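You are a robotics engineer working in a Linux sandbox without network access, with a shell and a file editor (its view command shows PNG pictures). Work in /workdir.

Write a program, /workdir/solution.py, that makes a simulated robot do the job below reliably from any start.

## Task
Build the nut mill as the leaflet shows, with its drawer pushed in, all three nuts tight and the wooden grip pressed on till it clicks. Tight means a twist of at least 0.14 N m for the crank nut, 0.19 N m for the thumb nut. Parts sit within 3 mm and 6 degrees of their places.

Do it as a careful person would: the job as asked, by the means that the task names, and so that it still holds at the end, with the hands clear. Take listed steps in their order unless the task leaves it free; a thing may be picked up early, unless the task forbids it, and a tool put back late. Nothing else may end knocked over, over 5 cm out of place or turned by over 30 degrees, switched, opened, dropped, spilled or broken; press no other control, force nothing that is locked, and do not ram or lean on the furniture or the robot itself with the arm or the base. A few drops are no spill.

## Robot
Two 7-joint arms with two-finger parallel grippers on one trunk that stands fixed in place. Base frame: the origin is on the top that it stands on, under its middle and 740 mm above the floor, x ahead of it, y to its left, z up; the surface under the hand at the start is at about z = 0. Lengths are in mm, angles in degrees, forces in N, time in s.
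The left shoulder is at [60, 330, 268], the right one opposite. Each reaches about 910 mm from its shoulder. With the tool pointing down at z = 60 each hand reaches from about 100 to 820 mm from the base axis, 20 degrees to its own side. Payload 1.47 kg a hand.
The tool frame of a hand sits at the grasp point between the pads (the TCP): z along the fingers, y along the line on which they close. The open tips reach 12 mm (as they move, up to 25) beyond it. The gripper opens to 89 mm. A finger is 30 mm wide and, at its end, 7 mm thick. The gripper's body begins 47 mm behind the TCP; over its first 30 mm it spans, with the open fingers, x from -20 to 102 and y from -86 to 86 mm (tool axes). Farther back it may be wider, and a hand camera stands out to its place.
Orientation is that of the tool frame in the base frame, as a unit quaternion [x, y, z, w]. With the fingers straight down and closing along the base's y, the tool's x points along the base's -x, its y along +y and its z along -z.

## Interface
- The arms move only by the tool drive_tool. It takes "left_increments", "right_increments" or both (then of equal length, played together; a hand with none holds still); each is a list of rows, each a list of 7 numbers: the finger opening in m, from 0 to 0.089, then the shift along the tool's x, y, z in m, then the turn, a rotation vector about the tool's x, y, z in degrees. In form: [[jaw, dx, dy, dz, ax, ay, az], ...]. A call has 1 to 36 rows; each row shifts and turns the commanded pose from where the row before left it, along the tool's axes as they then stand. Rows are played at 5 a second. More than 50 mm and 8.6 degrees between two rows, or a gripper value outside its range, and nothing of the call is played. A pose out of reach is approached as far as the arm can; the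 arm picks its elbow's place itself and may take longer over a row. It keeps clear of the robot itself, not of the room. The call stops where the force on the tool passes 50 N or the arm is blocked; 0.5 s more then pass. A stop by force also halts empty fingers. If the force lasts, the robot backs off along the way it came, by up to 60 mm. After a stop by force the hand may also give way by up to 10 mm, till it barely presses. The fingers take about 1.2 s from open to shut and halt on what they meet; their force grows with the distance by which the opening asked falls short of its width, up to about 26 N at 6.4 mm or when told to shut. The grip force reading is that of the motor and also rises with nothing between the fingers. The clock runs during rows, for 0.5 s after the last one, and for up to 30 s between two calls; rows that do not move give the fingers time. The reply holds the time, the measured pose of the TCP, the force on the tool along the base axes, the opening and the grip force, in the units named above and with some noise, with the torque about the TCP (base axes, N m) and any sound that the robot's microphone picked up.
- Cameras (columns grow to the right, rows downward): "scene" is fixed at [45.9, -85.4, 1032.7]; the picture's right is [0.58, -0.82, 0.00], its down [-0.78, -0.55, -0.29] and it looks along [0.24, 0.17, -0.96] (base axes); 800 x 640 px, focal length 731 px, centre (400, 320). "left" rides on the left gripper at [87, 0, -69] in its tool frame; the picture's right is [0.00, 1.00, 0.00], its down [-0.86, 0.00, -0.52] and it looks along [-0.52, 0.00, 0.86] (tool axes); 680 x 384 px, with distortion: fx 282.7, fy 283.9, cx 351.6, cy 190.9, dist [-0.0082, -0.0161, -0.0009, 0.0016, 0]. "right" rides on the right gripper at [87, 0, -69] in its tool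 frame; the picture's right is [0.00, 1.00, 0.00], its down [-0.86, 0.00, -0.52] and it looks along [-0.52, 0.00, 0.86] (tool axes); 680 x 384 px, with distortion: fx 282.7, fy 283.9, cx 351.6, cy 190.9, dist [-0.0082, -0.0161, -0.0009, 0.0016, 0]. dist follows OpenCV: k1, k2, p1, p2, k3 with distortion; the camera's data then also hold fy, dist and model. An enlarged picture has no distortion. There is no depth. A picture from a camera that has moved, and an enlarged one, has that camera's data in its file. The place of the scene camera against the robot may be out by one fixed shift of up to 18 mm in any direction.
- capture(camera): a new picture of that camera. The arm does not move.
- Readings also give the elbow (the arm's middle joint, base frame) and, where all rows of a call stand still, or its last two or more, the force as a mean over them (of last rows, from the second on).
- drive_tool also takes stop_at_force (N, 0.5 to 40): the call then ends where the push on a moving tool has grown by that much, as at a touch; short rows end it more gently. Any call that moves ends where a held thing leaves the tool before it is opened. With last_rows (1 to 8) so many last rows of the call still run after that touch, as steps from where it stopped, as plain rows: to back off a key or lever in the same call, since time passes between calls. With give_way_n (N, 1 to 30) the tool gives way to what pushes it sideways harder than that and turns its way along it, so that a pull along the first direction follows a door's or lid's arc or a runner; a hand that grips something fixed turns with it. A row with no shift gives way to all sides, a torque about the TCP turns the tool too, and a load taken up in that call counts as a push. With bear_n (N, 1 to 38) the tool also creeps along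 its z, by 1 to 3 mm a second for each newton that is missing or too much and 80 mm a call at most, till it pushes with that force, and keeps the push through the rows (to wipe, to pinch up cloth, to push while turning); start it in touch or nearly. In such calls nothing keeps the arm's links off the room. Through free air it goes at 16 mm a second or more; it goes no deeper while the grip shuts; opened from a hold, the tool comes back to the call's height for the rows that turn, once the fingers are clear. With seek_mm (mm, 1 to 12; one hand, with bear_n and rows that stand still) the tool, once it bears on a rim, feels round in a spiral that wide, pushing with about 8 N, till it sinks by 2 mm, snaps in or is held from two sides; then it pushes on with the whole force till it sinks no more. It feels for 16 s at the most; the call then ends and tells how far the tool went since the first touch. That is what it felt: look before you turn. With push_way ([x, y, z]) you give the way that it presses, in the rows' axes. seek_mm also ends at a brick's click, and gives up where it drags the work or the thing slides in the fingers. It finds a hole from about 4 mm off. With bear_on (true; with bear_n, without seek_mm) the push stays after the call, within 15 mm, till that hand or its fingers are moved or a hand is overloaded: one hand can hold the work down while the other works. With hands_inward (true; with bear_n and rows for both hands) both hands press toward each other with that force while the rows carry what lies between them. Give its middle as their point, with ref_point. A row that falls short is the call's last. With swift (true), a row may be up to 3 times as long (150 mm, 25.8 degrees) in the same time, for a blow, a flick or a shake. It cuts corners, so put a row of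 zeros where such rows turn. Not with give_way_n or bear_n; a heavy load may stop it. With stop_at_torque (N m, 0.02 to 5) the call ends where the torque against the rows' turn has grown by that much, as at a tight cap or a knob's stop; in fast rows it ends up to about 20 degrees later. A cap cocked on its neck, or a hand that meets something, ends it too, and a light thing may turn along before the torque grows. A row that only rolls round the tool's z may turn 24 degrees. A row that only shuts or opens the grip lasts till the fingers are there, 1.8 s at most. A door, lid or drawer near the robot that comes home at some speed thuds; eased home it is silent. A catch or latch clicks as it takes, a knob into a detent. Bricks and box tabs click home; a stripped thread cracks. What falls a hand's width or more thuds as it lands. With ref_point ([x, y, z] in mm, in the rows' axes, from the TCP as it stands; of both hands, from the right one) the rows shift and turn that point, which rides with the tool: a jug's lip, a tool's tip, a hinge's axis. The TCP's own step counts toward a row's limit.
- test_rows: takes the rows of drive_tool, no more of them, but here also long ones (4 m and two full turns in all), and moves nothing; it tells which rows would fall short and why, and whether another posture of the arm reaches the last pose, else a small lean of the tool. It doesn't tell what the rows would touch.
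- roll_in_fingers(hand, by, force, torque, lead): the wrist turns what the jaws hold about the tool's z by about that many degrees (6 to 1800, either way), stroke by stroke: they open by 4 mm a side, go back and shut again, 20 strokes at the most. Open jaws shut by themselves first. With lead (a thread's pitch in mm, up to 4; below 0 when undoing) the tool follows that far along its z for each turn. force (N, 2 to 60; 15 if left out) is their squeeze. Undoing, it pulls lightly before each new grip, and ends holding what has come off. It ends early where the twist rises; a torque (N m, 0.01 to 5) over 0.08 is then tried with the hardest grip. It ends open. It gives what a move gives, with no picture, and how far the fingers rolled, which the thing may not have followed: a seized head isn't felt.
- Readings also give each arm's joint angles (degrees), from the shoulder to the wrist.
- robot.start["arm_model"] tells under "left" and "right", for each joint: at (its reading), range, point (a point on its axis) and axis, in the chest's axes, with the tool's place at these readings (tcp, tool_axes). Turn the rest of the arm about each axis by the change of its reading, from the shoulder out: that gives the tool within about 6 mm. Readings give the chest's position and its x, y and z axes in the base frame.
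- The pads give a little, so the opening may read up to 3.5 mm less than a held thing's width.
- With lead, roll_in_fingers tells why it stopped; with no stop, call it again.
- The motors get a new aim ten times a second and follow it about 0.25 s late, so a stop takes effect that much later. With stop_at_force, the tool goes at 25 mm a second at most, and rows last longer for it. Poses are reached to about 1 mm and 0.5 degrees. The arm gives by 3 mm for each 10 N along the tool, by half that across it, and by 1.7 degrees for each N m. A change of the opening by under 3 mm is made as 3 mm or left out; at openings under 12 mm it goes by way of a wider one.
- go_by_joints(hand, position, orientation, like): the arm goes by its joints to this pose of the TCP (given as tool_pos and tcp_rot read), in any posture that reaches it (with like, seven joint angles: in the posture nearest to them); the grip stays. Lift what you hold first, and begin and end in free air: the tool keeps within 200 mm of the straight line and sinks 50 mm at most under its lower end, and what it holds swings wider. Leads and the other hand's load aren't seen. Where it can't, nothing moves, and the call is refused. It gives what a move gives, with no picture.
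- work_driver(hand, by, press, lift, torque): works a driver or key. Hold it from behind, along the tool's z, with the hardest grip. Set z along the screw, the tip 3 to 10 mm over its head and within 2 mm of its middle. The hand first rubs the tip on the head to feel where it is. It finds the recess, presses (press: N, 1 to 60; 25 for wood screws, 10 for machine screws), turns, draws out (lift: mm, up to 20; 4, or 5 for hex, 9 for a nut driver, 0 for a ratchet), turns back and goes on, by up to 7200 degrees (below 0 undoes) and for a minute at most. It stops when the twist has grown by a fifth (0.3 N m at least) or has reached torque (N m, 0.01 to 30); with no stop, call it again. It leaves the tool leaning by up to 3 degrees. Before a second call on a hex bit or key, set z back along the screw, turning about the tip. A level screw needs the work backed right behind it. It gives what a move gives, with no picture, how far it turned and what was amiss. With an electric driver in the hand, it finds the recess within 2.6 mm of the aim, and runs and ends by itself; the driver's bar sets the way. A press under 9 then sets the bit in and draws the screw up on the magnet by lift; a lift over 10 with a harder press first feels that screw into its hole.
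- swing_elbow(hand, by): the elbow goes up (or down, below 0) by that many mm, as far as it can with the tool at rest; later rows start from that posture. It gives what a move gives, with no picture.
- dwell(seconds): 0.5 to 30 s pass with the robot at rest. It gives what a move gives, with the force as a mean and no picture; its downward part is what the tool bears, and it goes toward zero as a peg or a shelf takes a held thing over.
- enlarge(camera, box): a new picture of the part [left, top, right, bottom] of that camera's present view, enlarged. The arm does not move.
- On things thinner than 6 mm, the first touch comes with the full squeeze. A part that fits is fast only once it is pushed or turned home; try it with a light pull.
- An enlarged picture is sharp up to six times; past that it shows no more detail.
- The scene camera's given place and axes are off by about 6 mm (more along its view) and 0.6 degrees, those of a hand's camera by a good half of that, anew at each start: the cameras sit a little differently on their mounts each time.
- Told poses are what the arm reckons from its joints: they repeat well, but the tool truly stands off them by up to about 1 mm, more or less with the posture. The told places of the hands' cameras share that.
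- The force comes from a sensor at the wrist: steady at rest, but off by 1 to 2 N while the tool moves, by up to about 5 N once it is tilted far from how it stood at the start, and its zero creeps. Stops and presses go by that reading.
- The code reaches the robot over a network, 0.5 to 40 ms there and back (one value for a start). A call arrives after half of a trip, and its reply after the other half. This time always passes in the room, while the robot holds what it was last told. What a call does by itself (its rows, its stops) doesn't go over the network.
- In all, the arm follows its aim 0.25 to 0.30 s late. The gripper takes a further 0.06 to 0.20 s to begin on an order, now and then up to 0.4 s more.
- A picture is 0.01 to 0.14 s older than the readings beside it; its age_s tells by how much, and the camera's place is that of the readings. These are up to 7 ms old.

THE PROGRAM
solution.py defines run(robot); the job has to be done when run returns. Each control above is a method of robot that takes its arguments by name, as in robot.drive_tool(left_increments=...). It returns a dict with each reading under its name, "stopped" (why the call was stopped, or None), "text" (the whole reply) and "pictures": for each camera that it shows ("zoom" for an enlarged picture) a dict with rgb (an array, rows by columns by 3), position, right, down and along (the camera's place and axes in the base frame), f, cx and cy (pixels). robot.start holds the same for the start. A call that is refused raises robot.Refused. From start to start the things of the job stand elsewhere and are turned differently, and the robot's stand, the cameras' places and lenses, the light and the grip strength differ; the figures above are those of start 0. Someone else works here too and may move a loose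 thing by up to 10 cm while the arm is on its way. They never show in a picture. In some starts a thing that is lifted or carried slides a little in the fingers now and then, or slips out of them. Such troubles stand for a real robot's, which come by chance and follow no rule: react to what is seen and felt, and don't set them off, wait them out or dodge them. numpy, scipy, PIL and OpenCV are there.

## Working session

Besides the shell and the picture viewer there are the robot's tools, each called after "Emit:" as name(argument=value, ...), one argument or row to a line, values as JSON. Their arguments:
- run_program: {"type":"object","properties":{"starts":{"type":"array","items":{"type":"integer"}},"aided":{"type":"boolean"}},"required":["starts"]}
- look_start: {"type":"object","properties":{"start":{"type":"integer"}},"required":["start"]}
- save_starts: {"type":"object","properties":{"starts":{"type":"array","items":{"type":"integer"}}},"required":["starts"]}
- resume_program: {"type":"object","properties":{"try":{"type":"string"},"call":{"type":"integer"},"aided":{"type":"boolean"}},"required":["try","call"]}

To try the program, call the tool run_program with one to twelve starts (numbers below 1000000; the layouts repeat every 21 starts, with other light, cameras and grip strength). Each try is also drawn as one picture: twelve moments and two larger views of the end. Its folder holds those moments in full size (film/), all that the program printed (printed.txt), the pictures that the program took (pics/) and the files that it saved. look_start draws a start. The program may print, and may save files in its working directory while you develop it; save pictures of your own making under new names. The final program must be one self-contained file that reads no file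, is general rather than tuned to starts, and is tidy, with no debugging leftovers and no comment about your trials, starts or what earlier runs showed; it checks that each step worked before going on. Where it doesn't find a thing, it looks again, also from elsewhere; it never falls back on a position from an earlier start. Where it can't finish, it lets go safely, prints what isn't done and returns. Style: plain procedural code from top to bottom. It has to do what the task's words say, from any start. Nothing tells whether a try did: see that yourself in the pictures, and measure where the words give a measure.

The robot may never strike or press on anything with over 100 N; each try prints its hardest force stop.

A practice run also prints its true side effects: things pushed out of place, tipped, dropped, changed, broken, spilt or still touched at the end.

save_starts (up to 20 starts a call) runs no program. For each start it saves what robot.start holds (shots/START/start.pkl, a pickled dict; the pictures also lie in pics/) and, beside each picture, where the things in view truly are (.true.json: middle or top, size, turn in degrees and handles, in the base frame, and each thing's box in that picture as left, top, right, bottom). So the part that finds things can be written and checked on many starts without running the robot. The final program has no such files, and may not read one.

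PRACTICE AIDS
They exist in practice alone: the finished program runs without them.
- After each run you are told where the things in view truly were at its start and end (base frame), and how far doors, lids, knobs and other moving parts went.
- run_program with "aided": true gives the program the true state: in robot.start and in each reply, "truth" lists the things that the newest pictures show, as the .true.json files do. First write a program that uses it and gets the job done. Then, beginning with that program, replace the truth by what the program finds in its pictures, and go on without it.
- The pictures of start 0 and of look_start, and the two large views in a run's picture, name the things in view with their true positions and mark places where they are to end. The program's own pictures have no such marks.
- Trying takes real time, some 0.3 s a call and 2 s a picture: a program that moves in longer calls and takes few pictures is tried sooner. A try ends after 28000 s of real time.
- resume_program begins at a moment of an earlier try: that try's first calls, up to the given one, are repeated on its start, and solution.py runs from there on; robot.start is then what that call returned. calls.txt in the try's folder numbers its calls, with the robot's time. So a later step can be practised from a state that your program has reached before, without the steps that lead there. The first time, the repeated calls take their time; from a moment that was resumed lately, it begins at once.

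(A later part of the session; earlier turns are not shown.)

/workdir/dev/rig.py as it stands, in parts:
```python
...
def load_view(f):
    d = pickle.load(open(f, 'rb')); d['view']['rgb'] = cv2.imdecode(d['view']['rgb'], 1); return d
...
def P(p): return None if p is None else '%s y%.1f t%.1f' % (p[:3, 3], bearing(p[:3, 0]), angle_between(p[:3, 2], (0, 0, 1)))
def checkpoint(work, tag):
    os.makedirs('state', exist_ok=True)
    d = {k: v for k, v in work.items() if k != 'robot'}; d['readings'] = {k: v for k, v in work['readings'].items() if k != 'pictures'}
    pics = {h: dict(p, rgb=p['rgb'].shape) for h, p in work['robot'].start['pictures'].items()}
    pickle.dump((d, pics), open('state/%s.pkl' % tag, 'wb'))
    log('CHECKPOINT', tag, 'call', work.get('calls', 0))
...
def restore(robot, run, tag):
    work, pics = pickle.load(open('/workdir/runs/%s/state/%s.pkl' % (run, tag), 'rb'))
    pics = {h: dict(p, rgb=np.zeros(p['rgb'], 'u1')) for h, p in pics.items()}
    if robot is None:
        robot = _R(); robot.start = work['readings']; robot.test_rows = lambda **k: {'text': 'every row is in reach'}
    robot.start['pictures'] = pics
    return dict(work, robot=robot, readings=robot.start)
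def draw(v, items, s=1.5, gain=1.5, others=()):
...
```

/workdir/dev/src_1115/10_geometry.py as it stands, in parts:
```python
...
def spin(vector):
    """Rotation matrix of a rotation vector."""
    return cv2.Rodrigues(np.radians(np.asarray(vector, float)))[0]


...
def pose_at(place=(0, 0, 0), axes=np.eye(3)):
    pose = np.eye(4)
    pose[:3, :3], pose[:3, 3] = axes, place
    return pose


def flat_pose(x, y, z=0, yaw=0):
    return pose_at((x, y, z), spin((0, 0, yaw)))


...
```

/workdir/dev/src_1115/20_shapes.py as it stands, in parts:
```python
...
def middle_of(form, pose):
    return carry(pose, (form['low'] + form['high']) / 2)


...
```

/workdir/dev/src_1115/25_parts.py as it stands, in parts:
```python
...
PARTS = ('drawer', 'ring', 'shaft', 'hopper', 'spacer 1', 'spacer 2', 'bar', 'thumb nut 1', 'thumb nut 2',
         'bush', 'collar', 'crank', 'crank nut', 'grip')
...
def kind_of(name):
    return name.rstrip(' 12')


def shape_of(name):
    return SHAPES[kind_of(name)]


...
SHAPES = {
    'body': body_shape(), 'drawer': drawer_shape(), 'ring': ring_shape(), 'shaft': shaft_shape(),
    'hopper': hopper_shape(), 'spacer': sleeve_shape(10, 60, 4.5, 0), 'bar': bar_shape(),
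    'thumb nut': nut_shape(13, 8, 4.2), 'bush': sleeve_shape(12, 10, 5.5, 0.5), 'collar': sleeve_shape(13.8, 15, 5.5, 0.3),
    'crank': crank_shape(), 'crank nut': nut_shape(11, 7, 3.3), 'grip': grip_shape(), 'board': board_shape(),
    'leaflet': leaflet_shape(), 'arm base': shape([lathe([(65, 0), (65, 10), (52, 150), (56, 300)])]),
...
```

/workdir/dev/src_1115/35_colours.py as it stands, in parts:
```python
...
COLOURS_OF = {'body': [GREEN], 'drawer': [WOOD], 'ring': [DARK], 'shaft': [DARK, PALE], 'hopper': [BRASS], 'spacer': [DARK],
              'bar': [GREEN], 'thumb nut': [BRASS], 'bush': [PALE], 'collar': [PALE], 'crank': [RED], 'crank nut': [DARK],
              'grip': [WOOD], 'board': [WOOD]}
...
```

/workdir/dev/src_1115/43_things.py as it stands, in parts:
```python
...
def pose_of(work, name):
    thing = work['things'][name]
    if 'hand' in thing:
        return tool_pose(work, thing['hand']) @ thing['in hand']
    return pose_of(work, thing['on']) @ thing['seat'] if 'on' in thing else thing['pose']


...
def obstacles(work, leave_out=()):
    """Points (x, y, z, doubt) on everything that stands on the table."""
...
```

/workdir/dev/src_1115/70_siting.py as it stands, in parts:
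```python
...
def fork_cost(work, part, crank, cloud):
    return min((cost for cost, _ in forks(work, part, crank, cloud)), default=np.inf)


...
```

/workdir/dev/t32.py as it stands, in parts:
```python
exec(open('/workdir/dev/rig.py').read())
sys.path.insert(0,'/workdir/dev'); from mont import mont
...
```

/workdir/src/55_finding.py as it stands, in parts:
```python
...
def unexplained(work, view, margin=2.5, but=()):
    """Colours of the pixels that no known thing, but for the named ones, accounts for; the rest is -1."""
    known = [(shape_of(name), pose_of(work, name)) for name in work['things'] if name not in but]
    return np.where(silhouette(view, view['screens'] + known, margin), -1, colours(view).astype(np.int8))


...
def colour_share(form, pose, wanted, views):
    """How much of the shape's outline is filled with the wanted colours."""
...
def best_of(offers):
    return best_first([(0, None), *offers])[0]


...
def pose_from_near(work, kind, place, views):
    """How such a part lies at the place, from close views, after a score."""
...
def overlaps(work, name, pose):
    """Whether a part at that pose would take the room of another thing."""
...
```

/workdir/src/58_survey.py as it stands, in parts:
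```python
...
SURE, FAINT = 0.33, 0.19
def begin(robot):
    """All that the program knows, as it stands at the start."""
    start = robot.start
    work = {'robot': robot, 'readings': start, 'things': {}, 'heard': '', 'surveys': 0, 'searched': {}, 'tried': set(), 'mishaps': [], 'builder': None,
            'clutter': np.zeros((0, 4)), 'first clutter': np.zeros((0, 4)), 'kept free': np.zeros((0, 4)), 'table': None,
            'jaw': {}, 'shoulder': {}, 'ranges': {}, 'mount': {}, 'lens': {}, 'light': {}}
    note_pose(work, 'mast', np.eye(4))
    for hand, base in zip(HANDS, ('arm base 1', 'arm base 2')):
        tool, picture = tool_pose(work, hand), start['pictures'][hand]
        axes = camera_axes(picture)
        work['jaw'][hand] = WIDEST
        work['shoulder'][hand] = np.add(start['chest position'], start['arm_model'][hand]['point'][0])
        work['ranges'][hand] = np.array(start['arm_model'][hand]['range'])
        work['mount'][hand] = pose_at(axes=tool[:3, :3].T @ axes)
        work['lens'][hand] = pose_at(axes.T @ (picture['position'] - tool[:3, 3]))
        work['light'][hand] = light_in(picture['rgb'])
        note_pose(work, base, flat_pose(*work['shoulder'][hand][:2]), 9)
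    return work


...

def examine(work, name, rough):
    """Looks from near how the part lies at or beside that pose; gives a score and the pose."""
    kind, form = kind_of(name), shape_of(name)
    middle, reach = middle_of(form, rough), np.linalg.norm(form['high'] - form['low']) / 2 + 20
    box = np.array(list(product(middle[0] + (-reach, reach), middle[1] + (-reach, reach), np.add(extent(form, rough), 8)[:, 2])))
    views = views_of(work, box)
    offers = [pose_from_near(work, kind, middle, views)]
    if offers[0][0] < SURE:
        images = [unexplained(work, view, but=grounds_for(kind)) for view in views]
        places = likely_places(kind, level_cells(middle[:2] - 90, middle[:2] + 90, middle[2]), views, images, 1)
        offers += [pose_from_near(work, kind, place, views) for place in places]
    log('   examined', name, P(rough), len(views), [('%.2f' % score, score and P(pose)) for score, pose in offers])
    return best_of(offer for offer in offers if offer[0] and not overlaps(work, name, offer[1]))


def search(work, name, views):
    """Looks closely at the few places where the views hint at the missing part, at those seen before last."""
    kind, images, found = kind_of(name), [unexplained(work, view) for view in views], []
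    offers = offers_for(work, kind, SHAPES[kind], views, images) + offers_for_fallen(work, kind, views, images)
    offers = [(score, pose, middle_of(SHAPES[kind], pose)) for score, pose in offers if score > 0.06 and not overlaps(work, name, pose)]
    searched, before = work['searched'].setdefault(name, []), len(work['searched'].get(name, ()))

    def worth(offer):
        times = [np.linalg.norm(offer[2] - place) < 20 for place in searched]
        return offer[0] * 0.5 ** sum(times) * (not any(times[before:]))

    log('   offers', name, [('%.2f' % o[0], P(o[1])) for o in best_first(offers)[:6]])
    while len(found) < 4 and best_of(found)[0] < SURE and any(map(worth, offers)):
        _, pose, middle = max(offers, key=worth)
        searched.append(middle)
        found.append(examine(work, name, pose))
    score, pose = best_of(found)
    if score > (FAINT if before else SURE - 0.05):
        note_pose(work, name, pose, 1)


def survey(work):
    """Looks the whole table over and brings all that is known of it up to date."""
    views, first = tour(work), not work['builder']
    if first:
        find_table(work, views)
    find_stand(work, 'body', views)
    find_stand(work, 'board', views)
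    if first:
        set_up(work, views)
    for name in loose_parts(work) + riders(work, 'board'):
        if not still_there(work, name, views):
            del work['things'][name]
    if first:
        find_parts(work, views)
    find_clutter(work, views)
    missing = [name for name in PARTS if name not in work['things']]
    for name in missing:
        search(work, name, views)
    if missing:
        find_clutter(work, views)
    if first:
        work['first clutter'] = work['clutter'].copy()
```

View /workdir/dev/m.png

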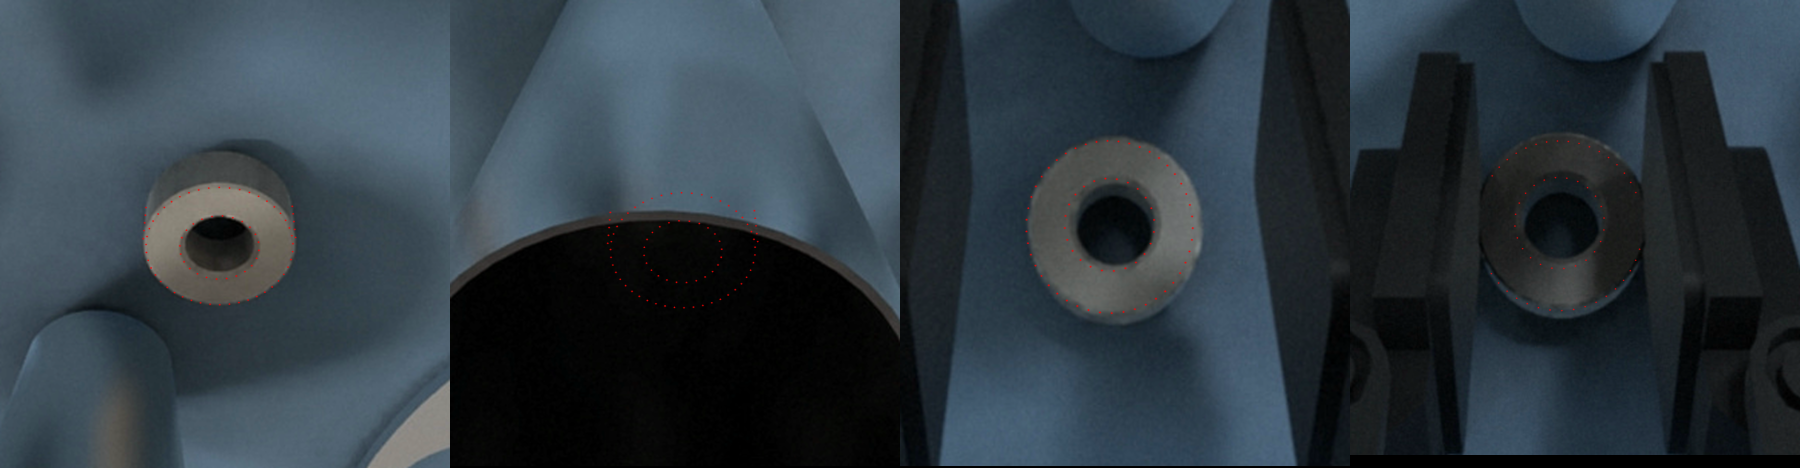

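```bash
cd /workdir; python - <<'E'
import sys; sys.path.insert(0,'/workdir/dev'); from ed import *
sub("""def examine(work, name, rough):""",'''def credited(work, name, offers):
    """Those offers that there is room for; they count for less where the first survey showed that colour on something else."""
    views, wanted = work['first views'].get(name, ()), COLOURS_OF[kind_of(name)]
    return [(score * (1 - 0.6 * colour_share(shape_of(name), pose, wanted, views)), pose)
            for score, pose in offers if score > 0.06 and not overlaps(work, name, pose)]


def examine(work, name, rough):''')
sub("""    offers = [pose_from_near(work, kind, middle, views)]
    if offers[0][0] < SURE:""","""    offers = credited(work, name, [pose_from_near(work, kind, middle, views)])
    if best_of(offers)[0] < SURE:""")
sub("offers += [pose_from_near(work, kind, place, views) for place in places]","offers += credited(work, name, [pose_from_near(work, kind, place, views) for place in places])")
sub("    return best_of(offer for offer in offers if offer[0] and not overlaps(work, name, offer[1]))","    return best_of(offers)")
sub("offers = [(score, pose, middle_of(SHAPES[kind], pose)) for score, pose in offers if score > 0.06 and not overlaps(work, name, pose)]",
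    "offers = [(score, pose, middle_of(SHAPES[kind], pose)) for score, pose in credited(work, name, offers)]")
sub("""        work['first clutter'] = work['clutter'].copy()""","""        fixtures = set(work['things']) - {'body', 'board', *PARTS}
        backdrops = [dict(view, colours=unexplained(work, view, but=fixtures), screens=[], slopes={}) for view in views]
        work['first clutter'], work['first views'] = work['clutter'].copy(), dict.fromkeys(work['things'], backdrops)""")
sub("""    work = {'robot': robot, 'readings': start, 'things': {}, 'heard': '', 'surveys': 0, 'searched': {}, 'tried': set(), 'mishaps': [], 'builder': None,
            'clutter': np.zeros((0, 4)), 'first clutter': np.zeros((0, 4)), 'kept free': np.zeros((0, 4)), 'table': None,
            'jaw': {}, 'shoulder': {}, 'ranges': {}, 'mount': {}, 'lens': {}, 'light': {}}""",
"""    work = {'robot': robot, 'readings': start, 'heard': '', 'builder': None, 'table': None, 'surveys': 0, 'tried': set(), 'mishaps': []}
    work.update({key: np.zeros((0, 4)) for key in ('clutter', 'first clutter', 'kept free')})
    work.update({key: {} for key in ('things', 'searched', 'first views', 'jaw', 'shoulder', 'ranges', 'mount', 'lens', 'light')})""")
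s=open('dev/rig.py').read()
s=s.replace("if k != 'robot'}; d['readings']","if k != 'robot'}; d['first views'] = {}; d['readings']").replace("    return dict(work, robot=robot","    work.setdefault('first views', {})\n    return dict(work, robot=robot")
open('dev/rig.py','w').write(s)
E
cat > dev/t33.py <<'E'
exec(open('/workdir/dev/rig.py').read())
LOG=sys.stdout
run='044_start84'; w=restore(None,run,'fresh')
fs=sorted(glob.glob('/workdir/runs/%s/views/*.pkl'%run)); num=lambda f:int(os.path.basename(f)[:4])
vs=[load_view(f)['view'] for f in fs if f.endswith('w.pkl') and num(f)<=100]
for v in vs: v['pose']=v['stand']@w['lens'][v['hand']]
fixtures = set(w['things']) - {'body', 'board', *PARTS}
b=[dict(view, colours=unexplained(w, view, but=fixtures), screens=[], slopes={}) for view in vs]
w['first views']=dict.fromkeys(w['things'],b); del w['things']['bush']
def pz(x,y,z,yaw,t): return pose_at((x,y,z),spin((0,0,yaw))@spin((0,t,0)))
t=time.time()
for o in [(330.9,-335.4,0,0,0),(269,-291,0,0,0),(568.9,216.7,28.8,-179,82),(570,264,11,120,75),(562.5,-102,8.6,90,90),(-69,-141,12,-43,79),(381,-343,7.6,-30,49),(374,-365,10,-14,63),(540,60,0,0,0)]:
    print(o,[round(s,2) for s,_ in credited(w,'bush',[(1,pz(*o))])])
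print(time.time()-t)
E
python dev/t33.py; cat dev/o1.txt
```

```text
(330.9, -335.4, 0, 0, 0) [np.float64(0.92)]
(269, -291, 0, 0, 0) [np.float64(1.0)]
(568.9, 216.7, 28.8, -179, 82) [np.float64(0.55)]
(570, 264, 11, 120, 75) [np.float64(0.56)]
(562.5, -102, 8.6, 90, 90) [np.float64(0.62)]
(-69, -141, 12, -43, 79) [np.float64(0.59)]
(381, -343, 7.6, -30, 49) [np.float64(0.78)]
(374, -365, 10, -14, 63) [np.float64(0.78)]
(540, 60, 0, 0, 0) [np.float64(1.0)]
0.45719313621520996
044_start84 OK missing [] sim 491 cpu 43 moved ['crank', 'grip'] drags 1 noroute 3 slow [] []
044_start87 OK missing [] sim 496 cpu 43 moved ['spacer', 'bush'] drags 3 noroute 2 slow [] []
At 363 s: the crank nut is not to be seen.
At 378 s: the crank nut is not to be seen.
044_start101 FAILED fitting the crank nut missing ['crank nut'] sim 379 cpu 29 moved ['crank', 'grip'] drags 0 noroute 2 slow [] []
044_start95 OK missing [] sim 509 cpu 49 moved ['bush', 'ring', 'thumb', 'thumb', 'collar', 'crank'] drags 0 noroute 2 slow [] ['   WALL guard [20.1 18.2 16.5 14.8 13.2 11.7 10.2  8.8  7.5  6.2  5.   3.8  2.7  1.7  0.7 ']
```

```bash
cd /workdir; grep -B6 -A5 "WALL" dev/dry/044_start95.txt | cut -c1-220; sleep 120; cat dev/o1.txt | tail -8
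```

```text
STEP make_safe 151 MB 84
   WALL guard [20.1 18.2 16.5 14.8 13.2 11.7 10.2  8.8  7.5  6.2  5.   3.8  2.7  1.7  0.7 -0.2 -1.1 -1. ]
STEP fit_drawer 152 MB 85
   plan [] to [399.3  72.4   0. ] y-109.4 t0.0 blockers ['bush']
#160 gripped bush t10 [283.4 182.2  26.8] h-30 F 0 op 24.000000000000007 cpu3
#164 set down bush short -4.0 [300. 220.   0.] y25.0 t0.0 t14 [300.  220.   22.8] h-5 F 0 op 24.000000000000007 cpu4
   plan [] to [399.3  72.4   0. ] y-109.4 t0.0 blockers []
044_start95 OK missing [] sim 509 cpu 49 moved ['bush', 'ring', 'thumb', 'thumb', 'collar', 'crank'] drags 0 noroute 2 slow [] ['   WALL guard [20.1 18.2 16.5 14.8 13.2 11.7 10.2  8.8  7.5  6.2  5.   3.8  2.7  1.7  0.7 ']
At 536 s: the grip does not click.
044_start98 OK missing [] sim 596 cpu 55 moved ['hopper', 'thumb', 'crank', 'grip'] drags 2 noroute 0 slow [] []
038_start22 OK missing [] sim 485 cpu 48 moved ['bush', 'collar', 'crank'] drags 0 noroute 3 slow [] []
038_start29 OK missing [] sim 408 cpu 29 moved [] drags 0 noroute 2 slow [] []
039_start34 OK missing [] sim 483 cpu 39 moved ['crank'] drags 3 noroute 3 slow [] ['   WALL guard [ 58.2  49.1  38.8  28.4  18.8  10.5   3.5  -2.4  -7.5 -11.9 -11.7]']
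038_start28 OK missing [] sim 541 cpu 51 moved ['bar', 'crank'] drags 3 noroute 0 slow [] []
039_start39 OK missing [] sim 512 cpu 57 moved ['thumb', 'thumb', 'collar'] drags 0 noroute 0 slow ['thumb nut 1 19'] []
```

```bash
cd /workdir; grep -B6 -A5 "WALL" dev/dry/039_start34.txt | cut -c1-220; sed -n '/STEP crank nut/,$p' dev/dry/044_start98.txt | grep -v rolled | cut -c1-170; cat dev/o1.txt | tail -2
```

```text
#113 dragged 0.0 t49 [424.8 290.4 104.9] h11 F 0 op 0.0 cpu4
   plan [] to [478.4 312.4  -0. ] y-157.7 t0.0 blockers []
#123 gripped drawer t60 [188.5 125.4  36.3] h-59 F 0 op 54.60000000000007 cpu5
   peek [-0. -0. -6.]
#134 drawer short -0.0 t75 [449.  384.1  48.8] h-68 F 0 op 54.60000000000007 cpu5
#141 pushed [  0. -86.  46.] y90.0 t180.0 t85 [445.8 392.   46. ] h-68 F 0 op 0.0 cpu6
   WALL guard [ 58.2  49.1  38.8  28.4  18.8  10.5   3.5  -2.4  -7.5 -11.9 -11.7]
   drawer at [  0.  -19.5  10. ] y0.0 t0.0
STEP ring 144 MB 96
#153 gripped ring t98 [394.6  -0.5  33.7] h-60 F 0 op 47.97075969691661 cpu6
   peek [  0.  30. -40.]
#161 down ring short -2.0 t105 [478.4 312.4  95.6] h-8 F 0 op 47.97075969691661 cpu8
STEP crank nut 538 MB 104
turn -40
#545 turned -40 t379 [336.4 392.2 200.9] h15 F 0 op 0.0 cpu34
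#557 gripped crank nut t392 [170.5 161.6  28.8] h-120 F 0 op 21.4984060913351 cpu34
   peek [ 0.  0. -6.]
#566 down crank nut short -2.0 t401 [355.6 465.7 203.8] h100 F 0 op 21.4984060913351 cpu36
#581 fork short -0.0 t414 [333.5 387.  190.5] h60 F 0 op 26.0 cpu37
STEP grip 600 MB 104
#609 gripped grip t454 [ 66.7 446.3  32.4] h122 F 0 op 41.83749236481136 cpu39
#615 set down grip short -4.0 [200.  537.7  10.5] y37.1 t85.0 t461 [191.8 556.7  34.4] h25 F 0 op 41.83749236481136 cpu40
   examine grip [200.  537.7  10.5] y37.1 t85.0 1
#629 gripped grip t486 [184.5 564.5  29. ] h120 F 0 op 25.999414199469477 cpu41
   peek [39.8 -0.  -3.5]
#638 down grip short -2.0 t495 [345.5 379.4 200.4] h125 F 0 op 25.999414199469477 cpu42
STEP press_grip 640 MB 104
#649 pressed -0.0 t510 [336.4 392.2 201. ] h15 F 0 op 0.0 cpu44
#653 pressed -0.0 t518 [336.4 392.2 187. ] h15 F 0 op 0.0 cpu44
turn -124.99999999999994
#661 turned -125 t532 [306.4 523.6 214.7] h30 F 0 op 0.0 cpu46
MISHAP the grip does not click
STEP make_safe 664 MB 104
STEP press_grip 664 MB 104
turn 120
#670 turned 120 t548 [330.1 394.1 214.7] h30 F 0 op 0.0 cpu49
#688 fork short -0.0 t566 [322.7 383.4 181.5] h-35 F 0 op 66.0 cpu51
   #690 dwell: heard: snap
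#690 pinched t567 [322.7 383.4 181.5] h-35 F 0 op 0.0 cpu51
STEP point_crank 701 MB 104
turn -120.0
#707 turned -120 t592 [306.4 523.6 214.7] h30 F 0 op 0.0 cpu55
STEP park 710 MB 104
STEP park 711 MB 104
039_start39 OK missing [] sim 512 cpu 57 moved ['thumb', 'thumb', 'collar'] drags 0 noroute 0 slow ['thumb nut 1 19'] []
039_start40 OK missing [] sim 521 cpu 40 moved ['drawer', 'crank', 'grip'] drags 2 noroute 3 slow [] []
```

```bash
cd /workdir; cat > dev/t30.py <<'E'
exec(open('/workdir/dev/rig.py').read())
LOG=sys.stdout
for run in sys.argv[1:]:
    w=restore(None,run,'step14'); f=restore(None,run,'fresh'); w['clutter']=f['clutter']; w['table']=f['table']
    cloud=obstacles(w,['crank','grip']); c=pose_of(w,'crank')
    for part in ('pin','grip'):
        out=[(y,fork_cost(w,part,flat_pose(*c[:2,3],0,y),cloud)) for y in range(-180,180,10)]
        print(run,c[:2,3],part,' '.join('%d:%.1f'%o for o in out if np.isfinite(o[1])))
E
python dev/t30.py 044_start{84,86,87,93,94,98,99,101}; python - <<'E'
exec(open('/workdir/dev/rig.py').read())
w=restore(None,'dry','044_start98'); cloud=obstacles(w,['crank','grip']); c=pose_of(w,'crank'); print(P(c))
for part in ('pin','grip'):
    out=[(y,fork_cost(w,part,flat_pose(*c[:2,3],0,y),cloud)) for y in range(-180,180,5)]
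    print(part,' '.join('%d:%.1f'%o for o in out if np.isfinite(o[1])))
E
```

```text
044_start84 [353.9  47.3] pin -170:4.5 -160:4.2 -150:4.2 -140:5.1 -130:4.0 -120:3.8 -110:3.1 -100:3.6 -90:4.4 -80:3.7 -70:7.6 -60:4.7
044_start84 [353.9  47.3] grip -140:9.3 -110:5.3 -100:2.5 -90:8.8
044_start86 [388.7 445.7] pin -150:2.0 -140:1.3 -130:1.1 -120:0.8 -110:1.4 -100:1.5 -90:1.5 -80:4.1 -50:5.5 -40:7.8
044_start86 [388.7 445.7] grip -150:2.1 -140:2.1 -130:4.2 -120:1.0 -110:1.7 -100:2.5
044_start87 [474.  381.6] pin -160:1.7 -150:1.2 -140:0.9 -130:0.6 -120:0.5 -110:0.5 -100:0.7 -90:1.0 -80:1.3 -70:1.6
044_start87 [474.  381.6] grip -170:3.6 -160:1.9 -150:1.4 -140:1.1 -130:0.8 -120:0.7 -110:0.7 -100:0.8 -90:1.1 -80:1.4 -70:1.6
044_start93 [442.9 173. ] pin -170:4.4 -160:1.4 -150:1.2 -140:0.9 -130:0.5 -120:0.6 -110:1.0 -100:1.1 -90:1.4 -80:2.1 -70:1.7 -60:2.0
044_start93 [442.9 173. ] grip -170:4.2 -150:4.7 -140:2.8 -130:2.5 -120:2.5 -110:4.3 -100:6.6
044_start94 [450.8 241. ] pin -180:5.0 -170:4.1 -160:1.7 -150:1.2 -140:0.9 -130:0.5 -120:0.7 -110:1.0 -100:1.4 -90:1.8 -80:1.6 -70:1.7 -60:1.9
044_start94 [450.8 241. ] grip -180:4.7 -170:4.2 -160:2.1 -150:2.1 -140:1.7 -130:1.2 -120:1.6 -110:2.0 -100:3.6 -80:7.0 -50:3.0
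044_start98 [344.7 465. ] pin -140:2.2 -130:1.8 -120:1.6 -110:2.6 -90:2.2 -80:1.5 -70:2.1 -60:3.7 -50:7.6
044_start98 [344.7 465. ] grip -110:2.4
044_start99 [338.5 485.1] pin -140:3.0 -130:1.4 -120:1.2 -110:0.9 -100:0.7 -90:1.1 -80:1.5 -70:1.5 -60:4.7 -50:7.2
044_start99 [338.5 485.1] grip -140:2.1 -130:2.3 -120:3.6 -110:6.7
044_start101 [324.2  77. ] pin -170:8.2 -160:5.0 -150:4.4 -140:4.0 -130:3.6 -120:3.2 -110:3.2 -100:3.1 -90:2.9 -80:3.2 -70:2.6
044_start101 [324.2  77. ] grip -170:10.6 -160:10.5 -130:4.9 -120:3.6 -110:6.9 -100:14.7 -80:3.6 -70:5.1
[355.6 465.7 158. ] y130.4 t0.0
pin -145:2.6 -140:3.4 -135:3.2 -130:1.5 -120:1.2 -115:3.4 -110:2.1 -105:1.6 -95:1.2 -90:2.3 -80:2.7 -75:4.9 -70:1.6 -65:7.7 -60:2.9 -50:7.0 -35:7.0
grip -135:2.5 -110:2.6 -100:6.3
```

```bash
cd /workdir; ls; wc -l src/*
```

```text
data
dev
pics
runs
shots
solution.py
src
start0
    11 src/00_head.py
    67 src/10_geometry.py
   142 src/20_shapes.py
   134 src/25_parts.py
   145 src/30_fitting.py
    57 src/35_colours.py
   111 src/40_hands.py
    61 src/43_things.py
   346 src/45_routes.py
   169 src/50_looking.py
   344 src/55_finding.py
   182 src/58_survey.py
   320 src/60_handling.py
   180 src/70_siting.py
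   514 src/80_steps.py
  2783 total
```

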